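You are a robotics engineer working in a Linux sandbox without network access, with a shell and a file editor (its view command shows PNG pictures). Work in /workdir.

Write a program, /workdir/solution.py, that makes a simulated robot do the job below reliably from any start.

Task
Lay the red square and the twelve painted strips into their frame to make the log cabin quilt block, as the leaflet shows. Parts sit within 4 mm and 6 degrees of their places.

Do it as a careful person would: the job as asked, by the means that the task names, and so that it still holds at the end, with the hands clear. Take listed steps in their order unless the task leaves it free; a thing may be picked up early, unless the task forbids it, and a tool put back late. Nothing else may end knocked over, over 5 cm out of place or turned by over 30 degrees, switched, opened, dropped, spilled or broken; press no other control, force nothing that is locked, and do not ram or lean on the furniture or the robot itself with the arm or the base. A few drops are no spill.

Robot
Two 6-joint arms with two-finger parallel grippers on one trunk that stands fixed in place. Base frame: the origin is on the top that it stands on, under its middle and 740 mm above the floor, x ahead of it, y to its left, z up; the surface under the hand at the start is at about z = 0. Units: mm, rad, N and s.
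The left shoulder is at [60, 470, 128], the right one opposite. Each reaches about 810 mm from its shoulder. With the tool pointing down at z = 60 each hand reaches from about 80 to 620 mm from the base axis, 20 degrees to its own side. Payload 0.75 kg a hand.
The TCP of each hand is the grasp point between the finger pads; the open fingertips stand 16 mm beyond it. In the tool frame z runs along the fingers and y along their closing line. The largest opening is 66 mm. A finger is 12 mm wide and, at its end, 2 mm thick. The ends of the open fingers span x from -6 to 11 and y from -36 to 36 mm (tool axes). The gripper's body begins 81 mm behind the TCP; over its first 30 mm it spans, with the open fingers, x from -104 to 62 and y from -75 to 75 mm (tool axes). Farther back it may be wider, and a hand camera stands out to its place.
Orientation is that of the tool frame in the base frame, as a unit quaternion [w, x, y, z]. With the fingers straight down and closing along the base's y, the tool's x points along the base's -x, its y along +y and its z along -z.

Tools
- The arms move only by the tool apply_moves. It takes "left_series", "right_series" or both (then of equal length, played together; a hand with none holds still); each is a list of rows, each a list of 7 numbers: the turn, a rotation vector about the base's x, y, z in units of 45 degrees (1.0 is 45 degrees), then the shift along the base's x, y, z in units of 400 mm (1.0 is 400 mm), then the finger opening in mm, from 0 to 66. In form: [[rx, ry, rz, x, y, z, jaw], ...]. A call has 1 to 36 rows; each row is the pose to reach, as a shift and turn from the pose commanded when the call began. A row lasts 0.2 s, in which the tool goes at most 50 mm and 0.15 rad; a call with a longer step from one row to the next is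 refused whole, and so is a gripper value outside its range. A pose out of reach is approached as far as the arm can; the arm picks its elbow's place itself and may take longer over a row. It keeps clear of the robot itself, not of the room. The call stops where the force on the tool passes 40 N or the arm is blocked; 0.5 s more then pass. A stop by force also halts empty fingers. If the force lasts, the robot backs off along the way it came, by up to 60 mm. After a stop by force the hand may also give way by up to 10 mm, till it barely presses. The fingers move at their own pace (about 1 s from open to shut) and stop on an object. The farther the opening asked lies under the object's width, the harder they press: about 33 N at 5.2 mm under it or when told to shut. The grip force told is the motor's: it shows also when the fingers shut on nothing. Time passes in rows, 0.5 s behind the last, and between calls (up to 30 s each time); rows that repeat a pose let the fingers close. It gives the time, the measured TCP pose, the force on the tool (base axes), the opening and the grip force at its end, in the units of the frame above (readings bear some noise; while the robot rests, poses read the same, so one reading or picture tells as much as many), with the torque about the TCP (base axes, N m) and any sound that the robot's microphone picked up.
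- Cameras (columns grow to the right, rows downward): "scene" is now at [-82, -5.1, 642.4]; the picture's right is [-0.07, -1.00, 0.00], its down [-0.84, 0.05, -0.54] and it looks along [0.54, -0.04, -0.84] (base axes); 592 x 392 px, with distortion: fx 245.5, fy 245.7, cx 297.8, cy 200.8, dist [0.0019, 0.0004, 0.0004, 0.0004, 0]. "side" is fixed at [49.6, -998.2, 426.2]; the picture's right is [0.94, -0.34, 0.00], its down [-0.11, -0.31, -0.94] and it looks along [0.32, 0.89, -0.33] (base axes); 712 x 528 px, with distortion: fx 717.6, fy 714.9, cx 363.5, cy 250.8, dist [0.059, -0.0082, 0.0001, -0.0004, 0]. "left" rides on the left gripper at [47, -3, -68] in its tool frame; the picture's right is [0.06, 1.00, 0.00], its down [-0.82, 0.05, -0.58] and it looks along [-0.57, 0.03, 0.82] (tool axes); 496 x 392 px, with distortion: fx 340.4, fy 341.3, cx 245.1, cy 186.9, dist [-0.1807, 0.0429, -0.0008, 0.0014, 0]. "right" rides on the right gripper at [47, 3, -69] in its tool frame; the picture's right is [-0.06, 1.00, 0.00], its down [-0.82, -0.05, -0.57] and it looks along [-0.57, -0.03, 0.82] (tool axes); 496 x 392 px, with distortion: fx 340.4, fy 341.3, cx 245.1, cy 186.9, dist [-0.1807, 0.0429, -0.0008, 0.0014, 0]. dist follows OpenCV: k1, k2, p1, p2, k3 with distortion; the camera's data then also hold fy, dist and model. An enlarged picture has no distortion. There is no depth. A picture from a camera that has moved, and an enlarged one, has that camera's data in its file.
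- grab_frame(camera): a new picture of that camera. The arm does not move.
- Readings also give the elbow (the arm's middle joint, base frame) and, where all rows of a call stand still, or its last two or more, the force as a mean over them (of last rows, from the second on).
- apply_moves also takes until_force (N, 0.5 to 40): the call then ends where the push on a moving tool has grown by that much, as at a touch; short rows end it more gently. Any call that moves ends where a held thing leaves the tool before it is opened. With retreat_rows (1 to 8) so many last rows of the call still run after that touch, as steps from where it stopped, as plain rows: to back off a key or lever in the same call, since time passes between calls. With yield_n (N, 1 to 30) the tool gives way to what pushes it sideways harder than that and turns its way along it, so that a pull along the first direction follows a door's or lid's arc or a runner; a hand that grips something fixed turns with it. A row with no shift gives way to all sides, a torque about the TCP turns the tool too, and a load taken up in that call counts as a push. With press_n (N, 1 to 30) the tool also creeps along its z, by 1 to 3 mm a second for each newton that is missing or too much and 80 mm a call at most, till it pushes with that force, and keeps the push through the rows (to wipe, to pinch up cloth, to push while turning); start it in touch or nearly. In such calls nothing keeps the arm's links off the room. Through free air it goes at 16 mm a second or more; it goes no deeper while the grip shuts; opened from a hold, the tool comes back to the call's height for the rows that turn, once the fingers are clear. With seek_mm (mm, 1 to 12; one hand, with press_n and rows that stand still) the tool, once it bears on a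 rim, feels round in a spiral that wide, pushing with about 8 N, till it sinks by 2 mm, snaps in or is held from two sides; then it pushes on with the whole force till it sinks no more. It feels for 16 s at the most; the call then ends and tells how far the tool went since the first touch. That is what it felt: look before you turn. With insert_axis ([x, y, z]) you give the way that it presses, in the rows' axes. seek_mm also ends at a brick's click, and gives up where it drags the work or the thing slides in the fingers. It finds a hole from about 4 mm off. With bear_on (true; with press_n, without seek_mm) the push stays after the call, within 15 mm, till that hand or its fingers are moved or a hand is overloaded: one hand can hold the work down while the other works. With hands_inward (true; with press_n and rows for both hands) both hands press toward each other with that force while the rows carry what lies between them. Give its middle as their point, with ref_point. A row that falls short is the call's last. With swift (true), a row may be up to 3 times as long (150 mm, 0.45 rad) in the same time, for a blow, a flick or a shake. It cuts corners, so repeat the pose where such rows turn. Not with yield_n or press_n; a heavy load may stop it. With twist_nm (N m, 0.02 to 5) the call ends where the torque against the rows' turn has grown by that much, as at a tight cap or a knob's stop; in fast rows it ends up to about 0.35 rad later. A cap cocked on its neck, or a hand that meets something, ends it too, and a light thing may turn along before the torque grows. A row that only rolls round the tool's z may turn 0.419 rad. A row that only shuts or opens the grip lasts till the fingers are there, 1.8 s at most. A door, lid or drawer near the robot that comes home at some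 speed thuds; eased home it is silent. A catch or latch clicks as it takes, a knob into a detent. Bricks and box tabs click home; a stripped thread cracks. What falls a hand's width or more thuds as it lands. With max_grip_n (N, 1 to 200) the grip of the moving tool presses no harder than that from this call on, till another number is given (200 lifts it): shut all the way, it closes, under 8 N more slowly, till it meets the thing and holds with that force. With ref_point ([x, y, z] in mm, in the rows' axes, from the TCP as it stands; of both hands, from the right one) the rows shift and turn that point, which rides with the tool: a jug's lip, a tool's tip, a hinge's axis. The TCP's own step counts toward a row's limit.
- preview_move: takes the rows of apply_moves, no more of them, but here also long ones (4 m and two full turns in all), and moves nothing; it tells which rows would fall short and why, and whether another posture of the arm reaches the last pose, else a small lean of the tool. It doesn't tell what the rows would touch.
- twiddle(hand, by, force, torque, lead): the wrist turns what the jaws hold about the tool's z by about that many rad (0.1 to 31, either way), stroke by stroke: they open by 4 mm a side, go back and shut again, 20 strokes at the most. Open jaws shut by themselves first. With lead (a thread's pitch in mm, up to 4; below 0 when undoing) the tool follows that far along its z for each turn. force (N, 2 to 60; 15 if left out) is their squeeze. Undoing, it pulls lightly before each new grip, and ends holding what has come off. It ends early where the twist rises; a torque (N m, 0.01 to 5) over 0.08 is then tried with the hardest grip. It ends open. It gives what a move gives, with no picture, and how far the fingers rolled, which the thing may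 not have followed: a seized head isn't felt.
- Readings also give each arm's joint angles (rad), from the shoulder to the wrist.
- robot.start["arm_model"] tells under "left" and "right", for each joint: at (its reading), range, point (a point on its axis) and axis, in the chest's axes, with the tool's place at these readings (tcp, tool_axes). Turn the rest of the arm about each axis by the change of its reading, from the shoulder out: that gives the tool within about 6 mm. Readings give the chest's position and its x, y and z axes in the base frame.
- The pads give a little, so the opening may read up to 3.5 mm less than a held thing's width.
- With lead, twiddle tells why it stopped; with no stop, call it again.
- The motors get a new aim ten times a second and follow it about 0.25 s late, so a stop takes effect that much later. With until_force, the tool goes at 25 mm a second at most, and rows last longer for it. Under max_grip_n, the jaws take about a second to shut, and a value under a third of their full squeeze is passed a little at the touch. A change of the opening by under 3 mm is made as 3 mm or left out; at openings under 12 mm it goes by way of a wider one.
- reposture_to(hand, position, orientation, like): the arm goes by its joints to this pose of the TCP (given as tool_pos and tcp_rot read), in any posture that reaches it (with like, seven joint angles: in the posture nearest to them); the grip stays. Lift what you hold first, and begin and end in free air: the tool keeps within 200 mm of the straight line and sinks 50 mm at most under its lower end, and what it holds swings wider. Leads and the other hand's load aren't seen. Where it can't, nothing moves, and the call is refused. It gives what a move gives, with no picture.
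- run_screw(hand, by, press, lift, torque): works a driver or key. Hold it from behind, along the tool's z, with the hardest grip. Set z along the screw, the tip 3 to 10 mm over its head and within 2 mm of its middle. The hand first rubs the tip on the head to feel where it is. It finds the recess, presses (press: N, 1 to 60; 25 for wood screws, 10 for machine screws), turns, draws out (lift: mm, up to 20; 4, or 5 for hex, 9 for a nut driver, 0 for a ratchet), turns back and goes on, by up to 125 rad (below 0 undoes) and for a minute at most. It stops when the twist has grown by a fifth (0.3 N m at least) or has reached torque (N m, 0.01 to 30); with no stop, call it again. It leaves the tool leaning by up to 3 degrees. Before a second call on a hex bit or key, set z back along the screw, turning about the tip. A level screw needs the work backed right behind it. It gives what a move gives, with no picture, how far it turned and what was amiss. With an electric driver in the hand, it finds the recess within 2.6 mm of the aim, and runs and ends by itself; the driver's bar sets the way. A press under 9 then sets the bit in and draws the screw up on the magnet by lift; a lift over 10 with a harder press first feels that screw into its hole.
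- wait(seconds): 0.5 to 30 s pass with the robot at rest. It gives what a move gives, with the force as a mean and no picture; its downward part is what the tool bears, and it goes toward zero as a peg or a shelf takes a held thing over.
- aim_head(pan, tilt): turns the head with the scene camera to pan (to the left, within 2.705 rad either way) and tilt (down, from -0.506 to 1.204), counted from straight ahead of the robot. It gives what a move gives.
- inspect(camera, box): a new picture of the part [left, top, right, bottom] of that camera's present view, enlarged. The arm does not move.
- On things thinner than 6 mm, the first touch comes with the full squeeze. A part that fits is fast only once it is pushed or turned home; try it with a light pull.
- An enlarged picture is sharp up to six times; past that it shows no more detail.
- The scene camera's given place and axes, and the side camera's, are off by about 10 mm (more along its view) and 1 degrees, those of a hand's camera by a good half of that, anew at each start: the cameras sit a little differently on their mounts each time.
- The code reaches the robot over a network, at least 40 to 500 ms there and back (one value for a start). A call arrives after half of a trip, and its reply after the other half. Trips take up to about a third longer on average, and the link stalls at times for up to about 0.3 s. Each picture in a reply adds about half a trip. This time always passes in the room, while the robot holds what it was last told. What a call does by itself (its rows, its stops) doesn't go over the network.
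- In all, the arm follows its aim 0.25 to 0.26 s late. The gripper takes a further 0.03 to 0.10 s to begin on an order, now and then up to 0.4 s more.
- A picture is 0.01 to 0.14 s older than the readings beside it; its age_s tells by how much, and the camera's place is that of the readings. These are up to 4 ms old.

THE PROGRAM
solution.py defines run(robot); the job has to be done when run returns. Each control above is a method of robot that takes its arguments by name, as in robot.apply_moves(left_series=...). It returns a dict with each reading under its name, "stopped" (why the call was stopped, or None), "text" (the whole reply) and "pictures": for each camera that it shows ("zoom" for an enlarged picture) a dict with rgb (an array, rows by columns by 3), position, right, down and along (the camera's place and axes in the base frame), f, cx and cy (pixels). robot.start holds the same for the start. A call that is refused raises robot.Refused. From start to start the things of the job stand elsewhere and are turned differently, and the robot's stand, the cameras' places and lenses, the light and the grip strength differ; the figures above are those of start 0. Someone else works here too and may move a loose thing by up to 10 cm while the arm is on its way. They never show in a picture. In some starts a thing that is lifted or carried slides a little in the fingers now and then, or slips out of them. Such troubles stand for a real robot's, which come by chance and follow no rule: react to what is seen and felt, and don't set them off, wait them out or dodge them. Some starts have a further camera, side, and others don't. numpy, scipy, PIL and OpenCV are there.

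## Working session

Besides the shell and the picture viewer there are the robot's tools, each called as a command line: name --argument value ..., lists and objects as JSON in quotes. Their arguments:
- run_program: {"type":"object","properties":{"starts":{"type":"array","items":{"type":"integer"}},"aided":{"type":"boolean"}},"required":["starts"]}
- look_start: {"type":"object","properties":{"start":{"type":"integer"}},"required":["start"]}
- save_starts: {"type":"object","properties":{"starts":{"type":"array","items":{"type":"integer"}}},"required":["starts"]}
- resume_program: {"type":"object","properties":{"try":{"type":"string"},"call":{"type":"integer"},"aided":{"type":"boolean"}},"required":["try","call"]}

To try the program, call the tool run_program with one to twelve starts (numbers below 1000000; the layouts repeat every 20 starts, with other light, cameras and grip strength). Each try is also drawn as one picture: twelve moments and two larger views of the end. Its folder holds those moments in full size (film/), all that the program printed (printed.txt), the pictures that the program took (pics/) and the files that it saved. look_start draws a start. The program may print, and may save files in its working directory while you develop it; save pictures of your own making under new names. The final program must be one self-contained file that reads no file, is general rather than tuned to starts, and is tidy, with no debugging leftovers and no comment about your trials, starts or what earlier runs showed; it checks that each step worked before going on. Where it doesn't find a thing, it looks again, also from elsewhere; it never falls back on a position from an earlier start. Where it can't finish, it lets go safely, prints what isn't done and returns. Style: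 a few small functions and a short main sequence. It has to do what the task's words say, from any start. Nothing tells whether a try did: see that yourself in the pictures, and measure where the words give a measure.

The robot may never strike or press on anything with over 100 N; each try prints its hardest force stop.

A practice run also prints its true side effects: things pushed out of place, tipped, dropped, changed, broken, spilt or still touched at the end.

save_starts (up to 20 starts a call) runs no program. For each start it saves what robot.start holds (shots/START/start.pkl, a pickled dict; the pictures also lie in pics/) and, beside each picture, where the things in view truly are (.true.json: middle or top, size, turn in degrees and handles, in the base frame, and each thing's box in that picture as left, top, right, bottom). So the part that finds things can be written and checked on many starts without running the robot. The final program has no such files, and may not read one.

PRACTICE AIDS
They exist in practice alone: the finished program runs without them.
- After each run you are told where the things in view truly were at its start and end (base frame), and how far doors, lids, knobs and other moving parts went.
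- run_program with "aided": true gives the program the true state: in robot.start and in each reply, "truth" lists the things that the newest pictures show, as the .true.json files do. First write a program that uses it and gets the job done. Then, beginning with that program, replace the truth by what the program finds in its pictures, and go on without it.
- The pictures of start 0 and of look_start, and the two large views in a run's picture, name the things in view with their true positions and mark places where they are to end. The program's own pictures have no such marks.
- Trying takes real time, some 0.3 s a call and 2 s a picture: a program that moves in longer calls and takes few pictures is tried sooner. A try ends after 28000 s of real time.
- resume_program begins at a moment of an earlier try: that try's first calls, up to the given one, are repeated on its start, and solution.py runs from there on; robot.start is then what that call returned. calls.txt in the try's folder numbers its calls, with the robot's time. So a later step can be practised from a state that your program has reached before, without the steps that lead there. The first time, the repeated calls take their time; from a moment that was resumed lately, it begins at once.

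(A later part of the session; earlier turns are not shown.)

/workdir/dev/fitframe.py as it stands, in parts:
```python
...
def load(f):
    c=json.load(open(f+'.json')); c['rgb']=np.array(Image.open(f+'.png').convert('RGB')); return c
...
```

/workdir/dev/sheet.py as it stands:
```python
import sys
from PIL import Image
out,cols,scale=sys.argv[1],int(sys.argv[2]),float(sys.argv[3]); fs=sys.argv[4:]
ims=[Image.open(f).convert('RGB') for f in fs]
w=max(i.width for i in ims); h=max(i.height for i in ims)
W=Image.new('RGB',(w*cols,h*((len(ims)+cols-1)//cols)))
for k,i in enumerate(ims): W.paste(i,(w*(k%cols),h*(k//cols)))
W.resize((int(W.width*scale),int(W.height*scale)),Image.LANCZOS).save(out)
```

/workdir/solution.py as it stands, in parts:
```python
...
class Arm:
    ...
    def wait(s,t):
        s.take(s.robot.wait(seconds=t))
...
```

```bash
cd /workdir; cat dev/t3.py; cat dev/t1.py; cat dev/dbg.py; cat dev/e3.py; cat all.txt | head -60
```

```text
import sys; sys.path.insert(0,'dev')
from vis0 import *; from dbg import *; from lib0 import Kin,J6,Rot
from scipy.optimize import least_squares
for run in ('005_start0','005_start13'):
  D=pickle.load(open(f'runs/{run}/log.pkl','rb')); res=pickle.load(open(f'dev/res_{run}.pkl','rb'))
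  for h in ('right','left'):
    k=Kin(D['start'],h); R=[r for r in res if r['tag']==h]
    for r in R:
        Tt=np.eye(4); Tt[:3,:3]=r['R']; Tt[:3,3]=r['p']; r['M']=np.linalg.inv(Tt)@r['T0']; r['Tt']=Tt
        r['qi']=k.ik(r['p'],r['R'],r['q'][J6])
    print(run,h,'ik-q max',np.abs([r['qi']-r['q'][J6] for r in R]).max(0)*1e3,'mount',R[0]['M'][:3,3],np.ptp([r['M'][:3,3] for r in R],axis=0))
    def pred(x,r,mode):
        T,J=k.fk(r['qi'],True)
        dq=x[:6].copy()
        if mode>=1: dq+=x[12:18]*(-J[2])/400
        Tn=k.fk(r['qi']+dq)
        if mode>=2: Tn=pose(x[18:21],x[21:24])@Tn
        return Tn@pose(x[6:9],x[9:12])@r['M']
    sig=np.r_[[.04]*6,[5]*3,[.012]*3,[.02]*6,[4]*3,[.005]*3]
    for mode in (0,1,2):
        def f(x):
            o=[x/sig]
            for r in R:
                C=r['cov']+np.diag([.3**2]*3+[.002**2]*3)
                o.append(np.linalg.solve(np.linalg.cholesky(C),between(pred(x,r,mode),r['T'])))
            return np.concatenate(o)
        s=least_squares(f,np.zeros(24),x_scale=sig,loss='soft_l1',f_scale=2); x=s.x
        E=[]
        for r in R:
            M=pose(x[6:9],x[9:12])@r['M']; e=between(pred(x,r,mode)@np.linalg.inv(M),r['T']@np.linalg.inv(M)); E.append(e/[1,1,1,DEG,DEG,DEG])
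        print(' mode',mode,'cost %.1f'%s.cost,'rms',np.sqrt(np.mean(np.square(E),0)),'dq',x[:6]/DEG,'mount',x[6:9],x[9:12]/DEG,'flex',x[12:18]/DEG, 'base',x[18:21],x[21:]/DEG)
    if run.endswith('13'): print(np.array(E))
import sys,time; sys.path.insert(0,'dev')
from vis0 import *; from dbg import *
COL=dict(center=RED,cream=CREAM,teal=TEAL,yellow=YELLOW,blue=BLUE,pink=PINK,purple=PURPLE)
def world(truth,shrink=0):
    th=[]
    for t in truth:
        n=t['name']
        if 'frame' in n: th.append(Thing(n,BROWN,frame_solids(),pose((*t['centre'][:2],23),(0,0,t['yaw']*DEG))))
        elif 'strip' in n or 'square' in n:
            c=[v for k,v in COL.items() if k in n][0]
            th.append(Thing(n,c,[box(np.array(t['size'])-[shrink,shrink,shrink])],pose((*t['centre'][:2],20.5),(0,0,t['yaw']*DEG))))
    return th
def grey_of(view):
    g=np.array([[x,y,13] for x in range(200,550,6) for y in range(-500,340,6)]); uv=view.project(g); uv=uv[view.inside(uv)].astype(int)
    c=view.raw[uv[:,1],uv[:,0]]; c=c[c.max(1)>95]
    return np.median(c,0)
if __name__=='__main__':
  run=sys.argv[1]
  D=pickle.load(open(f'runs/{run}/log.pkl','rb'))
  ims=[];res=[]
  greys={}
  for tag in ('scene','left','right'):
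    greys[tag]=grey_of(View(D['start']['pictures'][tag],[150]*3)) if tag=='scene' else np.median([grey_of(View(l['pic'],[150]*3)) for l in D['log'] if l['tag']==tag][5:],0)
  print(greys)
  for i,l in enumerate(D['log']):
    t0=time.time()
    v=View(l['pic'],greys[l['tag']]); th=world(D['start']['truth']); T0=v.T.copy()
    swing(v,th,45 if l['tag']!='scene' else 24)
    sl={t.name:np.array([.3,.3,0,0,0,.3*DEG]) for t in th}
    fit(v,th,{},np.array([30,30,30,.2,.2,.2]),reaches=(16,12,8))
    q=fit(v,th,sl,np.array([30,30,30,.2,.2,.2]))
    d=between(T0,v.T); g=sum(a for a,b in q.values()); n=sum(b for a,b in q.values())
    print(i,l['tag'],d[:3],d[3:]/DEG,g,n,'rms %.2f'%np.std(v.dbg[2][v.dbg[4]]),'sd',np.sqrt(np.diag(v.cov)[-6:])/[1,1,1,DEG,DEG,DEG],'%.1fs'%(time.time()-t0))
    res.append(dict(tag=l['tag'],T0=T0,T=v.T,cov=v.cov[-6:,-6:],g=g,n=n,q=l.get('q'),p=l.get('p'),R=l.get('R')))
    if i in map(int,sys.argv[2:]): ims+=[draw(v),cv2.resize(PAL[v.label],None,fx=2,fy=2,interpolation=0)]
  pickle.dump(res,open(f'dev/res_{run}.pkl','wb'))
  if ims: sheet(ims,4,scale=.42)
import numpy as np, cv2, pickle, json
from PIL import Image
np.set_printoptions(precision=2,suppress=True,linewidth=200)
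PAL=np.array([(128,128,128),(255,0,0),(255,255,255),(0,200,180),(255,255,0),(0,60,255),(255,150,220),(140,0,220),(130,60,0),(0,0,0)],np.uint8)
def draw(view,s=2):
    im=cv2.resize(np.clip(view.raw,0,255).astype(np.uint8),None,fx=s,fy=s,interpolation=cv2.INTER_CUBIC)
    if hasattr(view,'dbg'):
        owner,X,rest,w,good=view.dbg
        if len(X):
            for p,g,ww in zip((view.project(X)+.5)*s-.5,good,w):
                cv2.circle(im,(int(round(p[0])),int(round(p[1]))),1,(0,255,0) if g else ((255,0,255) if ww>0 else (255,0,0)),-1)
    return im
def sheet(ims,cols,out='pics/a.png',scale=1):
    h=max(i.shape[0] for i in ims); w=max(i.shape[1] for i in ims)
    W=np.zeros((h*((len(ims)+cols-1)//cols),w*cols,3),np.uint8)
    for k,i in enumerate(ims): W[h*(k//cols):h*(k//cols)+i.shape[0],w*(k%cols):w*(k%cols)+i.shape[1]]=i
    if scale!=1: W=cv2.resize(W,None,fx=scale,fy=scale,interpolation=cv2.INTER_AREA)
    Image.fromarray(W).save(out)
def run(robot):
    arms={h:Arm(robot,h) for h in ('left','right')}; K={h:Kin(robot.start,h) for h in arms}
    park={'left':[320,450,250],'right':[320,-450,250]}
    for h in arms: arms[h].go(park[h],down(0))
    T={t['name']:t for t in robot.start['truth']}
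    fr=np.array(T['quilt block frame']['centre'])
    robot.aim_head(pan=-0.15,tilt=0.95)
    log=[]
    p=robot.grab_frame(camera='scene')['pictures']['scene']; log.append(dict(tag='scene',pic=p))
    def px(X):
        d=np.array(X)-p['position']; return p['cx']+p['f']*d@p['right']/(d@p['along']), p['cy']+p['f']*d@p['down']/(d@p['along'])
    for y in (260,-60,-380):
        c=np.array([px([x,y+dy,20]) for x in (140,620) for dy in (-200,200)])
        bx=[int(v) for v in [*np.maximum(c.min(0),0),*np.minimum(c.max(0),[592,392])]]
        log.append(dict(tag='scene',pic=robot.inspect(camera='scene',box=bx)['pictures']['zoom']))
    for h,spots in (('right',[(fr[0]-20,fr[1]-20),(420,-380),(260,-200)]),('left',[(300,20),(420,200),(290,280)])):
        a=arms[h]; k=K[h]; sg=1 if h=='left' else -1
        for (x,y) in spots:
            for yaw,z,lean in ((0,170,0),(0,90,0),(90,130,0),(-90,130,0),(-sg*0+sg*160,150,0),(-sg*30,120,20)):
                R=down(yaw)@Rot.from_euler('y',-lean,degrees=True).as_matrix()
                q=k.ik(np.array([x,y,z]),R,[0.5,0.3,1.2,0,1.5,0.5+sg*np.radians(yaw)])
                if abs(q[5])>3 or np.linalg.norm(k.fk(q)[:3,3]-[x,y,z])>1 or q[2]<0.45: print('skip',h,x,y,yaw,z,q); continue
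                qa=k.ik(a.cp,a.cR,a.q[J6]); n=int(max(2,np.ceil(abs(q-qa).max()/0.06)))
                qs=[qa+(q-qa)*(i+1)/n for i in range(n)]+[q]*3
                for i in range(0,len(qs),20): play(a,k,qs[i:i+20])
                a.wait(0.5)
                a.pic(h); a.log[-1]['truth']=None
        q=k.ik(np.array(park[h]),down(0),[0,0,1.5,0,1.5,0]); qa=k.ik(a.cp,a.cR,a.q[J6]); n=int(max(2,np.ceil(abs(q-qa).max()/0.06)))
        qs=[qa+(q-qa)*(i+1)/n for i in range(n)]
        for i in range(0,len(qs),20): play(a,k,qs[i:i+20])
        log+=a.log
    pickle.dump(dict(log=log,start=robot.start),open('log.pkl','wb'))
--- 0 ['scene', 'right', 'left', 'side'] [308.2, 173.7, 256.2] [326.6, -131.9, 224.2] [-0.065, 0.995] [-82.   -5.1 642.4] 245.5 [0.1, -0.1, 128.1]
    quilt block frame [390.0, -90.0, 23.0] [209.0, 209.0, 19.0] 90.0 0 [13.0, 32.0]
    center square [280.0, 235.0, 21.0] [44.0, 44.0, 15.0] 137.0 0 [13.0, 28.0]
    short cream strip [294.0, -331.0, 21.0] [44.0, 22.0, 15.0] -93.0 0 [13.0, 28.0]
    long cream strip [253.0, 299.0, 21.0] [66.0, 22.0, 15.0] 164.0 0 [13.0, 28.0]
    short teal strip [203.0, -69.0, 21.0] [66.0, 22.0, 15.0] -32.0 0 [13.0, 28.0]
    long teal strip [461.0, -518.0, 21.0] [88.0, 22.0, 15.0] 39.0 0 [13.0, 28.0]
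    short yellow strip [495.0, 76.0, 21.0] [88.0, 22.0, 15.0] -22.0 0 [13.0, 28.0]
    long yellow strip [334.0, -265.0, 21.0] [110.0, 22.0, 15.0] -90.0 0 [13.0, 28.0]
    short blue strip [435.0, 135.0, 21.0] [110.0, 22.0, 15.0] -178.0 0 [13.0, 28.0]
    long blue strip [400.0, -375.0, 21.0] [132.0, 22.0, 15.0] -167.0 0 [13.0, 28.0]
    short pink strip [479.0, 218.0, 21.0] [132.0, 22.0, 15.0] -49.0 0 [13.0, 28.0]
    long pink strip [450.0, -315.0, 21.0] [154.0, 22.0, 15.0] 179.0 0 [13.0, 28.0]
    short purple strip [348.0, 332.0, 21.0] [154.0, 22.0, 15.0] 99.0 0 [13.0, 28.0]
    long purple strip [405.0, -425.0, 21.0] [176.0, 22.0, 15.0] 179.0 0 [13.0, 28.0]
    barn quilt project board [375.0, -90.0, 7.0] [880.0, 380.0, 13.0] -90.0 0 [0.0, 13.0]
    log cabin leaflet [690.0, -90.0, 133.0] [420.0, 193.0, 265.0] -90.0 0 [0.0, 265.0]
--- 1 ['scene', 'right', 'left', 'side'] [340.7, 243.0, 270.0] [279.7, -67.0, 271.9] [0.04, 0.939] [-77.8   3.3 646.9] 265.7 [-0.0, -0.1, 127.9]
    quilt block frame [314.0, 34.0, 23.0] [209.0, 209.0, 19.0] 4.0 0 [13.0, 32.0]
    center square [204.0, 218.0, 21.0] [44.0, 44.0, 15.0] 32.0 0 [13.0, 28.0]
    short cream strip [192.0, -183.0, 21.0] [44.0, 22.0, 15.0] -22.0 0 [13.0, 28.0]
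    long cream strip [230.0, 366.0, 21.0] [66.0, 22.0, 15.0] -128.0 0 [13.0, 28.0]
    short teal strip [246.0, -303.0, 21.0] [66.0, 22.0, 15.0] -179.0 0 [13.0, 28.0]
    long teal strip [483.0, -422.0, 21.0] [88.0, 22.0, 15.0] -131.0 0 [13.0, 28.0]
    short yellow strip [435.0, 180.0, 21.0] [88.0, 22.0, 15.0] 178.0 0 [13.0, 28.0]
    long yellow strip [380.0, -165.0, 21.0] [110.0, 22.0, 15.0] 165.0 0 [13.0, 28.0]
    short blue strip [435.0, 235.0, 21.0] [110.0, 22.0, 15.0] -178.0 0 [13.0, 28.0]
    long blue strip [341.0, -451.0, 11.0] [132.0, 22.0, 15.0] -2.0 90 [0.0, 22.0]
    short pink strip [440.0, 290.0, 21.0] [132.0, 22.0, 15.0] -179.0 0 [13.0, 28.0]
    long pink strip [450.0, -215.0, 21.0] [154.0, 22.0, 15.0] 179.0 0 [13.0, 28.0]
    short purple strip [489.0, 375.0, 21.0] [154.0, 22.0, 15.0] 175.0 0 [13.0, 28.0]
    long purple strip [492.0, -328.0, 21.0] [176.0, 22.0, 15.0] -175.0 0 [13.0, 28.0]
    barn quilt project board [375.0, 10.0, 7.0] [880.0, 380.0, 13.0] -90.0 0 [0.0, 13.0]
    red cloth weight [663.0, 338.0, 50.0] [36.0, 36.0, 20.0] 90.0 0 [40.0, 60.0]
--- 2 ['scene', 'right', 'left', 'side'] [356.4, 218.6, 224.5] [323.4, -139.8, 224.3] [-0.089, 1.072] [-88.   -6.4 636.7] 291.6 [-0.1, 0.2, 128.0]
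    quilt block frame [390.0, -90.0, 23.0] [209.0, 209.0, 19.0] 90.0 0 [13.0, 32.0]
    center square [220.0, 40.0, 21.0] [44.0, 44.0, 15.0] 160.0 0 [13.0, 28.0]
    short cream strip [213.0, -166.0, 21.0] [44.0, 22.0, 15.0] -38.0 0 [13.0, 28.0]
    long cream strip [196.0, 157.0, 21.0] [66.0, 22.0, 15.0] -84.0 0 [13.0, 28.0]
    short teal strip [314.0, -367.0, 21.0] [66.0, 22.0, 15.0] 107.0 0 [13.0, 28.0]
    long teal strip [458.0, -500.0, 21.0] [88.0, 22.0, 15.0] 53.0 0 [13.0, 28.0]
    short yellow strip [364.0, 63.0, 21.0] [88.0, 22.0, 15.0] -2.0 0 [13.0, 28.0]
    long yellow strip [388.0, -258.0, 21.0] [110.0, 22.0, 15.0] -1.0 0 [13.0, 28.0]
    short blue strip [481.0, 233.0, 21.0] [110.0, 22.0, 15.0] -1.0 0 [13.0, 28.0]
    long blue strip [533.0, -178.0, 21.0] [132.0, 22.0, 15.0] -78.0 0 [13.0, 28.0]
    short pink strip [454.0, 146.0, 21.0] [132.0, 22.0, 15.0] -22.0 0 [13.0, 28.0]
    long pink strip [450.0, -315.0, 21.0] [154.0, 22.0, 15.0] 179.0 0 [13.0, 28.0]
    short purple strip [377.0, 289.0, 21.0] [154.0, 22.0, 15.0] -178.0 0 [13.0, 28.0]
    long purple strip [471.0, -372.0, 21.0] [176.0, 22.0, 15.0] -1.0 0 [13.0, 28.0]
    barn quilt project board [375.0, -90.0, 7.0] [880.0, 380.0, 13.0] -90.0 0 [0.0, 13.0]
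    red cloth weight [663.0, 238.0, 50.0] [36.0, 36.0, 20.0] 90.0 0 [40.0, 60.0]
--- 3 ['scene', 'right', 'left', 'side'] [325.7, 136.1, 224.4] [325.1, -137.4, 263.4] [-0.145, 0.86] [-73.4 -12.7 653.6] 294.0 [-0.0, -0.1, 128.3]
    quilt block frame [390.0, -90.0, 23.0] [209.0, 209.0, 19.0] 90.0 0 [13.0, 32.0]
    center square [267.0, 152.0, 21.0] [44.0, 44.0, 15.0] -122.0 0 [13.0, 28.0]
    short cream strip [208.0, -296.0, 21.0] [44.0, 22.0, 15.0] -35.0 0 [13.0, 28.0]
    long cream strip [210.0, 33.0, 21.0] [66.0, 22.0, 15.0] -68.0 0 [13.0, 28.0]
    short teal strip [217.0, -68.0, 21.0] [66.0, 22.0, 15.0] -70.0 0 [13.0, 28.0]
    long teal strip [365.0, -497.0, 21.0] [88.0, 22.0, 15.0] 22.0 0 [13.0, 28.0]
    short yellow strip [503.0, 81.0, 21.0] [88.0, 22.0, 15.0] 7.0 0 [13.0, 28.0]
    long yellow strip [486.0, -260.0, 21.0] [110.0, 22.0, 15.0] 180.0 0 [13.0, 28.0]
```

View /workdir/start0/pics/000_scene.png

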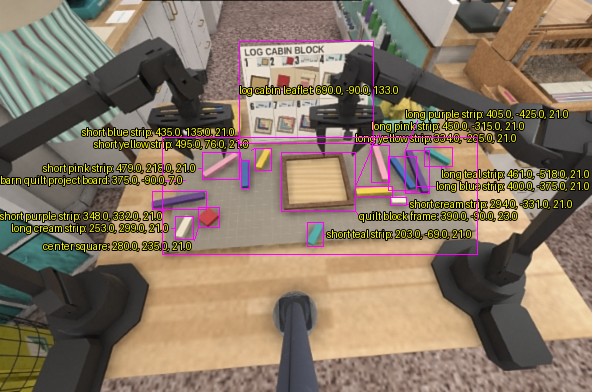

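View /workdir/start0/pics/000_side.png

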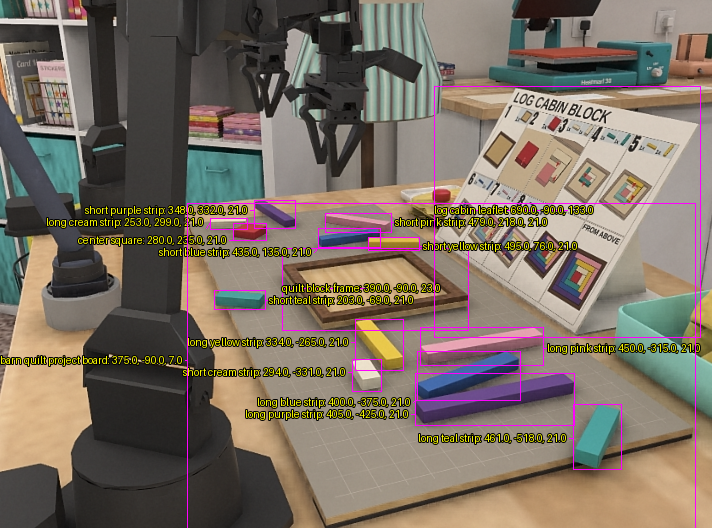

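```bash
cd /workdir; ls runs/003_start0 runs/003_start0/pics; cat dev/t4.py dev/t5.py; python -c "
import pickle,pprint
s=pickle.load(open('shots/0/start.pkl','rb'))
print(s.keys()); pprint.pprint(s['arm_model'],width=200,compact=True)
print({k:(v if k!='rgb' else v.shape) for k,v in s['pictures']['right'].items()})
"
```

```text
runs/003_start0:
calls.txt
film
film.png
log.pkl
pics
printed.txt
solution.py

runs/003_start0/pics:
000_left.json
000_left.png
000_right.json
000_right.png
000_scene.json
000_scene.png
000_side.json
000_side.png
008_right.json
008_right.png
020_right.json
020_right.png
032_right.json
032_right.png
044_right.json
044_right.png
056_right.json
056_right.png
068_right.json
068_right.png
080_right.json
080_right.png
104_right.json
104_right.png
106_right.json
106_right.png
110_scene.json
110_scene.png
111_zoom.json
111_zoom.png
import sys; sys.path.insert(0,'dev')
from t1 import *; from lib0 import Kin,J6,Rot
from scipy.optimize import least_squares
D=pickle.load(open('runs/005_start0/log.pkl','rb'))
for l in [l for l in D['log'] if l['tag']=='left'][:7]:
    Tt=np.eye(4); Tt[:3,:3]=l['R']; Tt[:3,3]=l['p']; M=np.linalg.inv(Tt)@View(l['pic'],[150]*3).T; print(M[:3,3],Rot.from_matrix(M[:3,:3]).as_rotvec(degrees=True),l['q'])
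L=[l for l in pickle.load(open('runs/003_start0/log.pkl','rb')) if l['tag'] in('f','jaw22','jaw0')]
def fingers(w,s):
    xa,xb,t0,t1,yi,dy=s
    c=np.array([(x,w/2+dy+y,16) for x in (-6,6) for y in (0,t0)]+[(x,w/2+dy+y,-9) for x in (xa,xb) for y in (yi,t1)])
    return [Thing('f%d'%k,BLACK,[Solid(c*(1,k,1),spacing=1)],np.eye(4)) for k in (1,-1)]
def obs(v,th,reach):
    o,X,sl,off,w=find_edges(v,th,reach); k=(w>0)&(X[:,2]>-7); return o[k],X[k],sl[k],off[k]
V=[View(l['pic'],[155,147,133]) for l in L]
l=L[0]; Tt=np.eye(4); Tt[:3,:3]=l['R']; Tt[:3,3]=l['p']; M0=np.linalg.inv(Tt)@V[0].T
x=np.r_[.4,6.6,-4.7,0,0,0, -9,14,2,10,0.5,0]
sig=np.r_[5,5,5,.005,.005,.005,9,9,1,9,2,1]; x0=x.copy()
for it,reach in enumerate((25,20,14,10,6,4,3,3)):
    Js=[];rs=[]
    for v,l in zip(V[:2],L[:2]):
        v.T=moved(M0,x[:6]); th=fingers(l['w'],x[6:]); o,X,sl,off=obs(v,th,reach)
        J=np.zeros((len(X),12)); J[:,:6]=-np.c_[sl,np.cross(X-v.T[:3,3],sl)]
        u=(16-X[:,2])/25; sg=np.sign(X[:,1]); yin=l['w']/2+x[11]+u*x[10]; outer=abs(X[:,1])>yin+.3
        J[:,6]=sl[:,0]*u*(X[:,0]<0); J[:,7]=sl[:,0]*u*(X[:,0]>0); J[:,8]=sl[:,1]*sg*(1-u)*outer; J[:,9]=sl[:,1]*sg*u*outer; J[:,10]=sl[:,1]*sg*u*~outer; J[:,11]=sl[:,1]*sg
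        Js.append(J); rs.append(off); v.dbg=(o,X,off,off*0+1,abs(off)<1)
    J=np.concatenate(Js); r=np.concatenate(rs)
    s=least_squares(lambda d:np.r_[(J@d-r)/.7,(x+d-x0)/sig],np.zeros(12),loss='soft_l1'); x=x+s.x
    print(x[:3],x[3:6]/DEG,x[6:],len(r),np.std(J@s.x-r))
sheet([draw(v)[150:650] for v in V[:2]],2,scale=.8)
import sys; sys.path.insert(0,'dev')
from t1 import *; from lib0 import Kin,J6,Rot
L=[l for l in pickle.load(open('runs/003_start0/log.pkl','rb')) if l['tag'] in('f','jaw22','jaw0')]
l=L[0]; Tt=np.eye(4); Tt[:3,:3]=l['R']; Tt[:3,3]=l['p']; M0=np.linalg.inv(Tt)@View(l['pic'],[150]*3).T
print(M0)
pts={}
for l in L[:2]:
    p=l['pic']; g=cv2.resize(p['rgb'].astype(np.float32).mean(2),None,fx=6,fy=6,interpolation=cv2.INTER_CUBIC)
    v=View(p,[155,147,133]); m=cv2.resize(cv2.dilate((v.label==BLACK).astype(np.uint8),np.ones((3,3))),None,fx=6,fy=6,interpolation=0)
    m=((g<118)&(m>0)).astype(np.uint8)
    for c in cv2.findContours(m,cv2.RETR_EXTERNAL,cv2.CHAIN_APPROX_NONE)[0]:
        if cv2.contourArea(c)<1e5: continue
        a=(cv2.approxPolyDP(c,7,True)[:,0]+.5)/6-.5
        K=np.array([[p['f'],0,p['cx']],[0,p['fy'],p['cy']],[0,0,1]])
        a=a[(a[:,0]>2)&(a[:,0]<493)|(a[:,1]<260)]
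        n=cv2.undistortPointsIter(a[:,None].astype(float),K,p['dist'],None,None,(3,50,1e-6))[:,0]
        d=np.c_[n,np.ones(len(n))]@M0[:3,:3].T
        print(l['w'])
        for q,dd in zip(a,d): print('   ',q,'dx/dz %.4f dy/dz %.4f'%(dd[0]/dd[2],dd[1]/dd[2]))
dict_keys(['stopped', 'text', 't', 'left_tool_pos', 'left_tcp_rot', 'left_wrist_force', 'left_ft_torque', 'left_width', 'left_gripper_force', 'left_joint angles', 'left_elbow', 'right_tool_pos', 'right_tcp_rot', 'right_wrist_force', 'right_ft_torque', 'right_width', 'right_gripper_force', 'right_joint angles', 'right_elbow', 'chest position', 'chest axes', 'head pan, tilt', 'pictures', 'arm_model'])
{'left': {'at': [0.87284, 0.11222, 0.0, 1.33675, 0.00087, 1.71339, 0.86778],
          'axis': [[0.0, 0.0, -1.0], [0.7661, 0.6427, 0.0], [0.0, 0.0, 0.0], [0.7661, 0.6427, 0.0], [-0.6379, 0.7604, -0.1216], [0.7662, 0.6426, -0.0009], [0.0139, -0.0152, 0.9998]],
          'point': [[60.0, 470.0, -48.0], [60.0, 470.0, 0.0], [60.0, 470.0, 0.0], [119.6, 398.9, 291.5], [247.2, 246.8, 315.8], [311.0, 170.8, 328.0], [309.5, 172.4, 223.2]],
          'range': [[-3.05433, 3.05433], [-1.81514, 1.22173], [0.0, 0.0], [0.03491, 3.10669], [-3.05433, 3.05433], [-1.8326, 2.19911], [-3.05433, 3.05433]],
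          'slides': [False, False, False, False, False, False, False],
          'tcp': [308.3, 173.8, 128.3],
          'tool_axes': [[-0.9999, 0.0042, 0.0132], [0.0044, 0.9999, 0.0151], [-0.0131, 0.0152, -0.9998]]},
 'right': {'at': [0.90286, 0.26407, 0.0, 1.23412, 0.00087, 1.66609, 0.89466],
           'axis': [[0.0, 0.0, 1.0], [-0.7851, 0.6194, 0.0], [0.0, 0.0, 0.0], [-0.7851, 0.6194, 0.0], [0.6178, 0.783, 0.0727], [-0.7851, 0.6194, 0.0008], [-0.0146, -0.0172, -0.9997]],
           'point': [[60.0, -470.0, -48.0], [60.0, -470.0, 0.0], [60.0, -470.0, 0.0], [144.1, -363.4, 274.1], [267.7, -206.8, 288.6], [329.4, -128.5, 295.9], [327.9, -130.3, 191.2]],
           'range': [[-3.05433, 3.05433], [-1.81514, 1.22173], [0.0, 0.0], [0.03491, 3.10669], [-3.05433, 3.05433], [-1.8326, 2.19911], [-3.05433, 3.05433]],
           'slides': [False, False, False, False, False, False, False],
           'tcp': [326.6, -131.9, 96.2],
           'tool_axes': [[-0.9999, -0.0074, 0.014], [-0.0076, 0.9998, -0.0171], [-0.0138, -0.0172, -0.9998]]}}
{'position': array([ 280.1, -128. ,  293. ]), 'right': array([ 0.0524,  0.9985, -0.0187]), 'down': array([ 0.8248, -0.0327,  0.5645]), 'along': array([ 0.563 , -0.045 , -0.8252]), 'f': 340.4, 'cx': 245.1, 'cy': 186.9, 'fy': 341.3, 'dist': array([-0.1807,  0.0429, -0.0008,  0.0014,  0.    ]), 'model': 'radial', 'age_s': 0.026, 'rgb': (392, 496, 3)}
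```

```bash
cd /workdir; python dev/sheet.py pics/a.png 2 1.3 runs/003_start0/pics/080_right.png runs/003_start0/pics/104_right.png runs/003_start0/pics/106_right.png runs/003_start0/pics/008_right.png; ls pics
```

```text
a.png
b.png
leaf.png
sheet0.png
sheet1.png
sheet2.png
sheet3.png
```

View /workdir/pics/a.png

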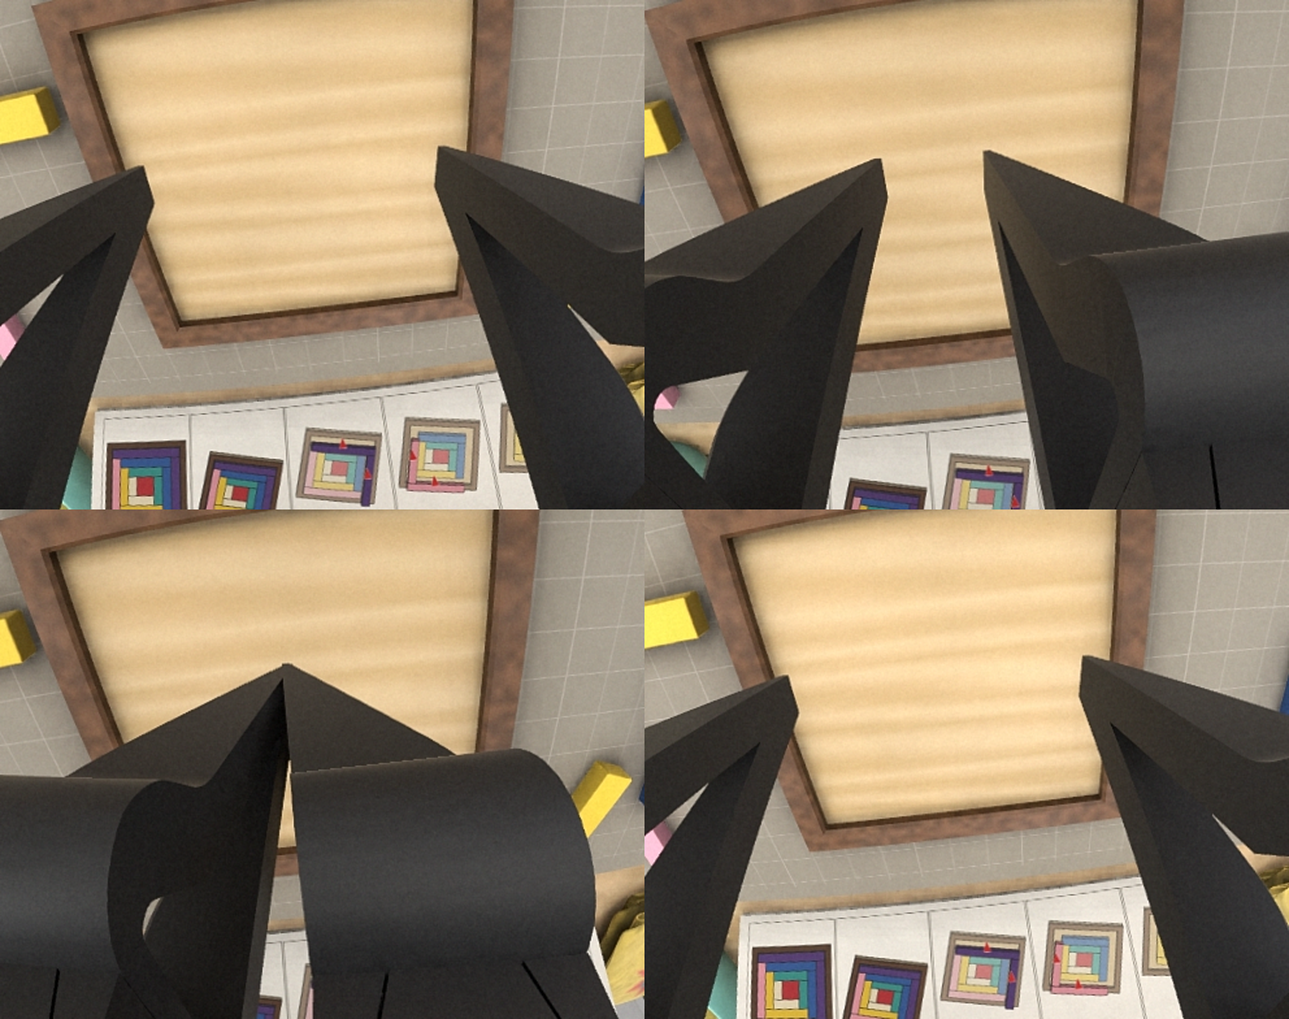

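```bash
cd /workdir; cat dev/e2.py; head -c 9000 runs/004_start0/printed.txt; echo; head -20 runs/004_start0/calls.txt | cut -c1-200
```

```text
def run(robot):
    a=Arm(robot,'right'); l=Arm(robot,'left'); k=Kin(robot.start,'right')
    l.go([250,400,250])
    a.go([390,-90,90],down(0),hold=5)
    q0=k.ik(a.cp,a.cR,a.q[J6]); log=[]
    def rec(tag):
        qc=k.ik(a.cp,a.cR,a.q[J6]); qr=k.ik(a.p,a.R,a.q[J6])
        log.append((tag,a.r['t'],qc,qr,a.q[J6],a.cp,a.p,a.F))
        print(tag,a.r['t'],'cmd',(qc-q0)*1e3,'read',(qr-q0)*1e3,'p',a.p)
    rec('start')
    for s in list(range(2,26,2))+list(range(22,-26,-2))+list(range(-22,2,2)):
        play(a,k,[q0+s*1e-3*np.array([1,1,-1,1,1,1])]*2); rec('tri')
    rng=np.random.default_rng(0)
    for amp,per in ((12,1),(20,1),(12,2),(20,2),(30,1)):
        for rep in range(4):
            play(a,k,[q0+rng.choice([-1,1],6)*0.03]*2+[q0]*3); rec('pre')
            n=12
            qs=[]
            for i in range(n): qs+=[q0+(-1)**i*amp*1e-3*(1-i/n)*np.array([1,1,-1,1,1,1])]*per
            play(a,k,qs+[q0]); rec(f'dith{amp},{per}')
    pickle.dump(log,open('log.pkl','wb'))
start 4.5 cmd [0. 0. 0. 0. 0. 0.] read [ -0.15 -17.87  32.92   3.09 -12.42  -0.83] p [386.  -93.8  89.3]
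tri 5.6 cmd [ 2.  2. -2.  2.  2.  2.] read [ -0.21 -15.91  31.28   3.1  -12.75  -0.89] p [386.3 -93.5  88.8]
tri 6.7 cmd [ 4.  4. -4.  4.  4.  4.] read [  0.13 -12.86  28.82   3.1  -13.34  -0.56] p [386.6 -92.9  88. ]
tri 7.9 cmd [ 6.  6. -6.  6.  6.  6.] read [ 0.53 -8.22 22.62  3.5  -6.14 -0.22] p [386.4 -92.7  87.5]
tri 9.1 cmd [ 8.  8. -8.  8.  8.  8.] read [ 0.68 -8.46 23.03  3.5  -6.31 -0.07] p [386.3 -92.7  87.5]
tri 10.2 cmd [ 10.  10. -10.  10.  10.  10.] read [ 2.26 -9.28 23.4   4.86 -7.38  1.22] p [385.6 -91.9  87.8]
tri 11.4 cmd [ 12.  12. -12.  12.  12.  12.] read [ 4.61 -7.07 22.05  6.64 -4.12  3.19] p [384.2 -91.2  87.1]
tri 12.5 cmd [ 14.  14. -14.  14.  14.  14.] read [ 4.98 -5.13 21.17 13.97 -4.31  3.99] p [383.1 -90.   86.4]
tri 13.7 cmd [ 16.  16. -16.  16.  16.  16.] read [ 8.02  0.28 14.02 13.11  4.55  7.29] p [382.  -89.2  85.8]
tri 14.8 cmd [ 18.  18. -18.  18.  18.  18.] read [10.95  1.07 13.02 13.17  4.73 10.21] p [381.  -88.1  85.7]
tri 16.0 cmd [ 20.  20. -20.  20.  20.  20.] read [16.33  0.28 11.98 13.27  6.48 15.59] p [378.9 -86.4  86.4]
tri 17.1 cmd [ 22.  22. -22.  22.  22.  22.] read [16.45  6.94  0.67 19.49 16.28 14.57] p [378.4 -85.   86.4]
tri 18.3 cmd [ 24.  24. -24.  24.  24.  24.] read [16.68  8.29 -0.63 22.12 13.18 14.24] p [378.5 -83.9  86.1]
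tri 19.4 cmd [ 22.  22. -22.  22.  22.  22.] read [17.06  9.56 -1.06 21.06 16.68 14.86] p [378.1 -84.4  85.6]
tri 20.5 cmd [ 20.  20. -20.  20.  20.  20.] read [17.06  9.72 -0.66 21.06 16.11 14.85] p [378.1 -84.4  85.4]
tri 21.7 cmd [ 18.  18. -18.  18.  18.  18.] read [17.11  8.81  1.46 21.66  4.92 14.64] p [379.1 -83.   85.2]
tri 22.8 cmd [ 16.  16. -16.  16.  16.  16.] read [16.96  9.13  1.22 18.78  5.08 15.09] p [379.6 -83.4  85.1]
tri 24.0 cmd [ 14.  14. -14.  14.  14.  14.] read [17.34  9.91 -0.46 17.47  7.51 15.77] p [379.6 -83.5  85.2]
tri 25.1 cmd [ 12.  12. -12.  12.  12.  12.] read [16.07 10.05 -0.36 17.45  7.29 14.5 ] p [380.1 -83.9  85.1]
tri 26.2 cmd [ 10.  10. -10.  10.  10.  10.] read [15.24 10.07  0.18  9.87  3.12 13.19] p [382.  -84.6  84.9]
tri 27.4 cmd [ 8.  8. -8.  8.  8.  8.] read [15.23 10.31  0.79  8.55  3.79 13.46] p [382.  -85.   84.6]
tri 28.6 cmd [ 6.  6. -6.  6.  6.  6.] read [10.67  9.63  5.37  9.8  -1.58  6.59] p [383.5 -86.4  83.6]
tri 29.7 cmd [ 4.  4. -4.  4.  4.  4.] read [ 7.72  9.36  5.49  9.77 -1.41  5.65] p [384.6 -87.4  83.7]
tri 30.9 cmd [ 2.  2. -2.  2.  2.  2.] read [ 7.79  9.22 11.51  5.34 -8.37  4.62] p [385.1 -88.1  82. ]
tri 32.0 cmd [ 0. -0.  0. -0. -0.  0.] read [ 6.08  9.58 11.23  5.33 -8.45  4.91] p [385.8 -88.6  81.9]
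tri 33.1 cmd [-2. -2.  2. -2. -2. -2.] read [  2.69   5.53  15.45   2.19 -11.21   2.21] p [387.3 -90.4  82.7]
tri 34.3 cmd [-4. -4.  4. -4. -4. -4.] read [  1.31   5.33  17.84   2.17 -13.4    0.82] p [387.7 -91.   82.1]
tri 35.5 cmd [-6. -6.  6. -6. -6. -6.] read [ -2.48   5.02  18.04   2.13 -13.28  -2.96] p [389.1 -92.3  82.2]
tri 36.6 cmd [-8. -8.  8. -8. -8. -8.] read [ -2.58   3.35  19.55  -8.3  -16.68  -4.74] p [390.9 -93.4  82.6]
tri 37.7 cmd [-10. -10.  10. -10. -10. -10.] read [ -2.71   2.9   19.64  -8.3  -16.32  -4.87] p [390.9 -93.5  82.8]
tri 38.9 cmd [-12. -12.  12. -12. -12. -12.] read [ -4.32   0.35  22.98 -10.04 -21.27  -6.07] p [391.9 -94.1  83.1]
tri 40.1 cmd [-14. -14.  14. -14. -14. -14.] read [ -7.63  -2.04  27.43 -10.06 -23.36  -9.35] p [392.7 -95.7  83. ]
tri 41.2 cmd [-16. -16.  16. -16. -16. -16.] read [-11.84  -2.95  29.33 -10.07 -24.39 -13.55] p [394.1 -97.3  82.9]
tri 42.4 cmd [-18. -18.  18. -18. -18. -18.] read [-13.27  -8.2   33.57 -14.84 -30.23 -15.87] p [395.5 -98.2  84.3]
tri 43.5 cmd [-20. -20.  20. -20. -20. -20.] read [-14.24  -9.16  34.88 -14.84 -30.58 -16.83] p [395.7 -98.7  84.4]
tri 44.6 cmd [-22. -22.  22. -22. -22. -22.] read [-16.93 -10.19  34.65 -19.41 -33.37 -18.44] p [397.8 -99.7  85. ]
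tri 45.8 cmd [-24. -24.  24. -24. -24. -24.] read [-18.98 -13.56  37.01 -19.54 -35.22 -20.46] p [ 398.5 -100.5   86. ]
tri 47.0 cmd [-22. -22.  22. -22. -22. -22.] read [-19.4  -13.94  37.32 -19.54 -35.16 -20.88] p [ 398.6 -100.7   86.1]
tri 48.1 cmd [-20. -20.  20. -20. -20. -20.] read [-19.63 -15.36  40.39 -19.24 -31.16 -21.2 ] p [ 397.6 -101.9   85.9]
tri 49.2 cmd [-18. -18.  18. -18. -18. -18.] read [-19.5  -15.35  39.34 -19.24 -30.12 -21.09] p [ 397.6 -101.8   86.2]
tri 50.4 cmd [-16. -16.  16. -16. -16. -16.] read [-20.05 -16.08  39.9  -17.86 -31.44 -21.95] p [ 397.7 -101.7   86.4]
tri 51.5 cmd [-14. -14.  14. -14. -14. -14.] read [-19.51 -15.43  37.06 -17.7  -26.42 -21.5 ] p [ 397.3 -101.7   86.9]
tri 52.7 cmd [-12. -12.  12. -12. -12. -12.] read [-16.11 -15.1   36.51 -19.08 -24.65 -17.81] p [ 396.1 -100.9   86.9]
tri 53.8 cmd [-10. -10.  10. -10. -10. -10.] read [-15.86 -13.77  33.12  -7.33 -20.37 -18.24] p [394.3 -99.3  87.2]
tri 55.0 cmd [-8. -8.  8. -8. -8. -8.] read [-14.73 -13.74  32.73  -7.33 -20.   -17.11] p [393.9 -98.9  87.3]
tri 56.1 cmd [-6. -6.  6. -6. -6. -6.] read [-13.25 -15.66  36.    -5.96 -22.83 -15.93] p [393.  -98.4  87.3]
tri 57.2 cmd [-4. -4.  4. -4. -4. -4.] read [-12.7  -15.17  34.82  -5.96 -22.14 -15.38] p [392.9 -98.1  87.4]
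tri 58.5 cmd [-2. -2.  2. -2. -2. -2.] read [-11.18 -14.54  30.31  -0.   -15.76 -11.19] p [391.4 -96.9  88.4]
tri 59.6 cmd [ 0. -0.  0.  0. -0.  0.] read [ -8.64 -14.5   29.22  -1.36 -13.22  -8.35] p [390.5 -96.4  88.7]
pre 61.3 cmd [-0. -0.  0. -0. -0. -0.] read [  3.87   6.48  32.19   0.49 -11.77  -4.24] p [384.2 -93.6  77.4]
dith12,1 64.7 cmd [ 0. -0.  0. -0. -0.  0.] read [  2.5    5.94  24.74   4.16 -13.96   1.55] p [385.8 -91.7  79.8]
pre 66.4 cmd [ 0.  0. -0. -0.  0.  0.] read [ -5.69 -17.83  13.42   0.93  -2.76   8.12] p [390.5 -93.5  95. ]
dith12,1 69.8 cmd [ 0.  0. -0. -0.  0.  0.] read [ -0.71 -10.79  20.16  -1.54 -10.68   3.61] p [388.7 -92.5  89.5]
pre 71.5 cmd [ 0. -0.  0. -0. -0.  0.] read [  4.73  12.61  24.7    0.66 -10.41   6.58] p [384.8 -92.2  76.5]
dith12,1 74.9 cmd [ 0. -0.  0.  0. -0.  0.] read [ 3.42  1.28 22.13  2.62 -8.    2.84] p [385.5 -91.8  82.9]
pre 76.6 cmd [ 0. -0.  0.  0. -0.  0.] read [ 4.71 18.14  4.    2.57 -6.72 -3.85] p [387.5 -88.5  79.7]
dith12,1 79.9 cmd [ 0.  0. -0.  0.  0.  0.] read [ 1.79  6.65 12.16 -0.72 -8.83 -0.05] p [388.3 -90.8  83.1]
pre 81.7 cmd [ 0. -0.  0.  0. -0.  0.] read [-6.98  7.82 15.19  0.6   6.71  0.9 ] p [388.8 -96.5  81.7]
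dith20,1 85.0 cmd [ 0. -0.  0.  0. -0.  0.] read [ -0.59   4.12  22.33   3.69 -15.36  -3.42] p [387.7 -92.   81.4]
pre 86.8 cmd [ 0. -0.  0.  0. -0.  0.] read [  0.36 -22.76  27.97   4.93 -16.91   5.29] p [387.1 -91.6  93.2]
dith20,1 90.1 cmd [ 0.  0. -0. -0.  0.  0.] read [ -3.92 -10.51  25.83   2.89 -15.51  -4.57] p [388.9 -93.4  87.7]
pre 91.8 cmd [ 0. -0.  0. -0. -0.  0.] read [ -6.45 -22.55  32.06  -0.94 -23.62  -4.26] p [390.7 -94.4  91.9]
dith20,1 95.2 cmd [ 0.  0.  0.  0. -0.  0.] read [ -0.42 -14.27  27.82   3.09 -10.92  -1.09] p [386.7 -93.2  89. ]
pre 96.9 cmd [ 0.  0. -0. -0.  0.  0.] read [ -8.99 -14.54  16.05   7.89 -13.37   1.33] p [391.6 -92.7  92.6]
dith20,1 100.3 cmd [ 0.  0. -0.  0.  0.  0.] read [ -2.61  -3.47  15.16   4.24 -13.39  -1.53] p [389.6 -91.2  87.3]
pre 102.0 cmd [ 0. -0.  0. -0. -0.  0.] read [  0.25   3.01  38.53  -2.27 -14.43   8.77] p [385.3 -95.9  77.3]
dith12,2 107.8 cmd [ 0. -0.  0.  0. -0.  0.] read [ 3.18 -0.32 22.79  2.42 -9.89  4.64] p [385.8 -91.7  83.5]
pre 109.6 cmd [ 0. -0.  0.  0.  0.  0.] read [-0.12 12.96  4.38 -0.5  -4.54  3.99] p [389.6 -90.7  82.2]
dith12,2 115.3 cmd [ 0. -0.  0.  0. -0.  0.] read [ -0.53   2.04  23.86  -0.53 -13.11  -0.42] p [387.8 -93.1  82. ]
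pre 117.1 cmd [-0. -0.  0.  0. -0. -0.] read [  1.63  -1.23  42.81   2.13 -10.53  -8.87] p [383.  -96.2  78.2]
dith12,2 122.8 cmd [ 0. -0.  0. -0. -0.  0.] read [  0.33  -8.07  31.58   3.31 -18.07   1.57] p [386.5 -92.8  84.8]
pre 124.5 cmd [-0. -0.  0.  0. -0. -0.] read [ -0.05  14.78  23.72   1.92 -10.27  -8.49] p [386.5 -93.5  75.7]
dith12,2 130.3 cmd [ 0.  0. -0.  0.  0.  0.] read [ -0.15  -3.42  21.57   3.31 -12.71   1.12] p [387.6 -91.9  85.4]
pre 132.0 cmd [ 0. -0.  0.  0. -0.  0.] read [ -2.81 -14.02  30.79   1.55 -15.47   4.84] p [387.9 -94.1  88. ]
dith20,2 137.8 cmd [ 0.  0. -0.  0.  0.  0.] read [ -1.64  -2.27  16.51   3.1  -11.62   1.68] p [388.9 -91.6  86.3]
pre 139.5 cmd [ 0.  0. -0.  0.  0.  0.] read [ 2.23 -9.2  19.16  4.62 -6.01 -6.75] p [386.2 -91.3  89. ]
dith20,2 145.3 cmd [ 0.  0. -0.  0.  0.  0.] read [-1.   -4.45 19.6   5.05 -5.58  1.91] p [387.1 -92.6  86.5]
pre 147.0 cmd [ 0.  0. -0. -0.  0.  0.] read [  5.39   5.35  36.92  -0.87 -13.85  -6.42] p [383.3 -93.9  76.6]
dith20,2 152.9 cmd [ 0. -0.  0. -0. -0.  0.] read [ -0.42  -2.79  25.3    3.51 -14.24   0.8 ] p [387.2 -92.5  84. ]
pre 154.7 cmd [ 0. -0.  0.  0. -0.  0.] read [-10.33  11.77   7.82   3.83  -5.65  -1.16] p [392.4 -94.   81.8]
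dith20,2 160.5 cmd [ 0. -0.  0. -0. -0.  0.] read [ -0.5    0.65  24.87   5.07 -15.95   2.36] p [
1 1.9 s apply_moves
2 4.5 s apply_moves
3 5.6 s apply_moves
4 6.7 s apply_moves
5 7.9 s apply_moves
6 9.1 s apply_moves
7 10.2 s apply_moves
8 11.4 s apply_moves
9 12.5 s apply_moves
10 13.7 s apply_moves
11 14.8 s apply_moves
12 16.0 s apply_moves
13 17.1 s apply_moves
14 18.3 s apply_moves
15 19.4 s apply_moves
16 20.5 s apply_moves
17 21.7 s apply_moves
18 22.8 s apply_moves
19 24.0 s apply_moves
20 25.1 s apply_moves
```

```bash
cd /workdir; cat > dev/arm1.py <<'EOF'
import pickle
import numpy as np
from scipy.spatial.transform import Rotation
np.set_printoptions(precision=1,suppress=True,linewidth=200)
DEG=np.pi/180
def pose(p=(0, 0, 0), turn=(0, 0, 0)):
    T = np.eye(4)
    T[:3, :3] = Rotation.from_rotvec(turn).as_matrix()
    T[:3, 3] = p
    return T
def between(A, B):
    return np.r_[B[:3, 3] - A[:3, 3], Rotation.from_matrix(B[:3, :3] @ A[:3, :3].T).as_rotvec()]
JOINTS=[0,1,3,4,5,6]
BAND=np.array([5,10,10,4,5,5])*1e-3
THR=np.array([1.2,1.5,2,3,3,4])*1e-3
LOG=[]
class Arm:
    def __init__(self, robot, hand):
        self.robot, self.hand = robot, hand
        model, chest = robot.start['arm_model'][hand], np.array(robot.start['chest position'])
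        self.zero, self.axes, self.limits = (np.array(model[k])[JOINTS] for k in ('at', 'axis', 'range'))
        self.axes/=np.linalg.norm(self.axes,axis=1,keepdims=True)
        self.points = np.array(model['point'])[JOINTS] + chest
        self.tool = pose(model['tcp'] + chest, Rotation.from_matrix(np.transpose(model['tool_axes'])).as_rotvec())
        self.read(robot.start)
        self.aim, self.way, self.jaw = self.q.copy(), np.zeros(6), 66
    def fk(self, q):
        T, columns = np.eye(4), []
        for axis, point, turn in zip(self.axes, self.points, Rotation.from_rotvec(self.axes * (q - self.zero)[:, None]).as_matrix()):
            columns.append((T[:3, :3] @ axis, T[:3, :3] @ point + T[:3, 3]))
            T[:3, 3] += T[:3, :3] @ (point - turn @ point)
            T[:3, :3] = T[:3, :3] @ turn
        T = T @ self.tool
        axes, points = np.transpose(columns, (1, 0, 2))
        return T, np.c_[np.cross(axes, T[:3, 3] - points), axes].T
    def ik(self, goal, q):
        for _ in range(25):
            T, J = self.fk(q)
            step = np.linalg.solve(J, between(T, goal))
            q = q + step / max(1, abs(step).max() / .3)
            q[2]=max(q[2],.1)
            if abs(step).max() < 1e-5:
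                break
        return q
    def read(self, reply):
        self.reply=reply
        self.T = pose(reply[self.hand + '_tool_pos'], Rotation.from_quat(reply[self.hand + '_tcp_rot'], scalar_first=True).as_rotvec())
        self.q = self.ik(self.T, np.array(reply[self.hand + '_joint angles'])[JOINTS])
    def play(self, aims, **kw):
        for i in range(0, len(aims), 36):
            start = self.fk(self.aim)[0]
            rows = [between(start, self.fk(q)[0]) for q in aims[i:i + 36]]
            reply = self.robot.apply_moves(**{self.hand + '_series': [[*map(float,d[3:] * 4 / np.pi), *map(float,d[:3] / 400), self.jaw] for d in rows]}, **kw)
            self.aim = aims[i:i + 36][-1]
            self.read(reply)
            if reply['stopped']: print('STOP',reply['stopped'])
    def step(self, goal, tag='', hold=1, band=1.):
        start=self.T; d=between(start,self.fk(goal)[0])
        n=int(max(np.linalg.norm(d[:3])/25, abs(goal-self.q)@[1,.3,.3,1,1,1]/.08, np.sqrt(np.linalg.norm(d[:3])/2)))+1
        path=[]
        for s in (1-np.cos(np.linspace(0,np.pi,n+1)[1:]))/2:
            q=self.q+s*(goal-self.q); T=self.fk(q)[0]; T[:3,3]=start[:3,3]+s*d[:3]
            path.append(self.ik(T,q))
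        path=np.array([self.q]+path)
        active=abs(goal-path).max(0)>THR
        last=np.array([ (goal[j]-path[np.nonzero(abs(goal[j]-path[:,j])>THR[j])[0][-1],j]) if active[j] else 0 for j in range(6)])
        way=np.where(active,np.sign(last),self.way)
        off=self.aim-self.q+(way-self.way)*BAND*band
        aims=np.where(active,path[1:]+off,self.aim)
        q0,a0,w0=self.q,self.aim,self.way
        self.way=way
        self.play(list(aims)+[aims[-1]]*hold)
        e=between(self.fk(goal)[0],self.T)
        LOG.append(dict(tag=tag,q0=q0,a0=a0,w0=w0,goal=goal,q=self.q,a=self.aim,w=way,e=e,active=active,hand=self.hand,band=band))
        return e
    def move(self,T,tag,its,**kw):
        yaw=np.arctan2(-T[0,1],T[1,1]); sg=1 if self.hand=='left' else -1
        goal=self.ik(T,np.array([.5,.3,1.2,0,1.5,.5+sg*yaw]))
        for i in range(its):
            e=self.step(goal,(tag,i),**kw)
        return e
def down(p,yaw): return pose(p,(0,0,yaw))@pose(turn=(0,np.pi,0))
def run(robot):
    arms={h:Arm(robot,h) for h in ('left','right')}
    arms['left'].move(down((320,450,250),0),'park',1)
    a=arms['right']; rng=np.random.default_rng(1)
    for k in range(16):
        while True:
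            p=np.array([rng.uniform(130,520),rng.uniform(-500,50),0])
            if 330<np.hypot(p[0]-60,p[1]+470)<570: break
        yaw=rng.uniform(-1.5,1.5); band=(1,.5)[k%2]
        a.move(down(p+(0,0,130),yaw),'hover',1,band=band)
        a.move(down(p+(0,0,92),yaw),'near',3,band=band)
        q=a.q; a.read(robot.wait(seconds=1)); LOG.append(dict(tag=('creep',0),e=between(a.fk(q)[0],a.T),band=band))
        a.move(down(p+(1,-1,76),yaw),'grip',4,band=band)
        a.move(down(p+(1,-1,76),yaw)@pose((0,5,0)),'push',4,band=band)
        a.move(down(p+(1,-1,71),yaw)@pose((0,5,0)),'lower',2,band=band)
        a.move(down(p+(1,-1,130),yaw)@pose((0,5,0)),'lift',1,band=band)
    pickle.dump(LOG,open('log.pkl','wb'))
EOF
cp dev/arm1.py solution.py
```

```text
(no output)
```

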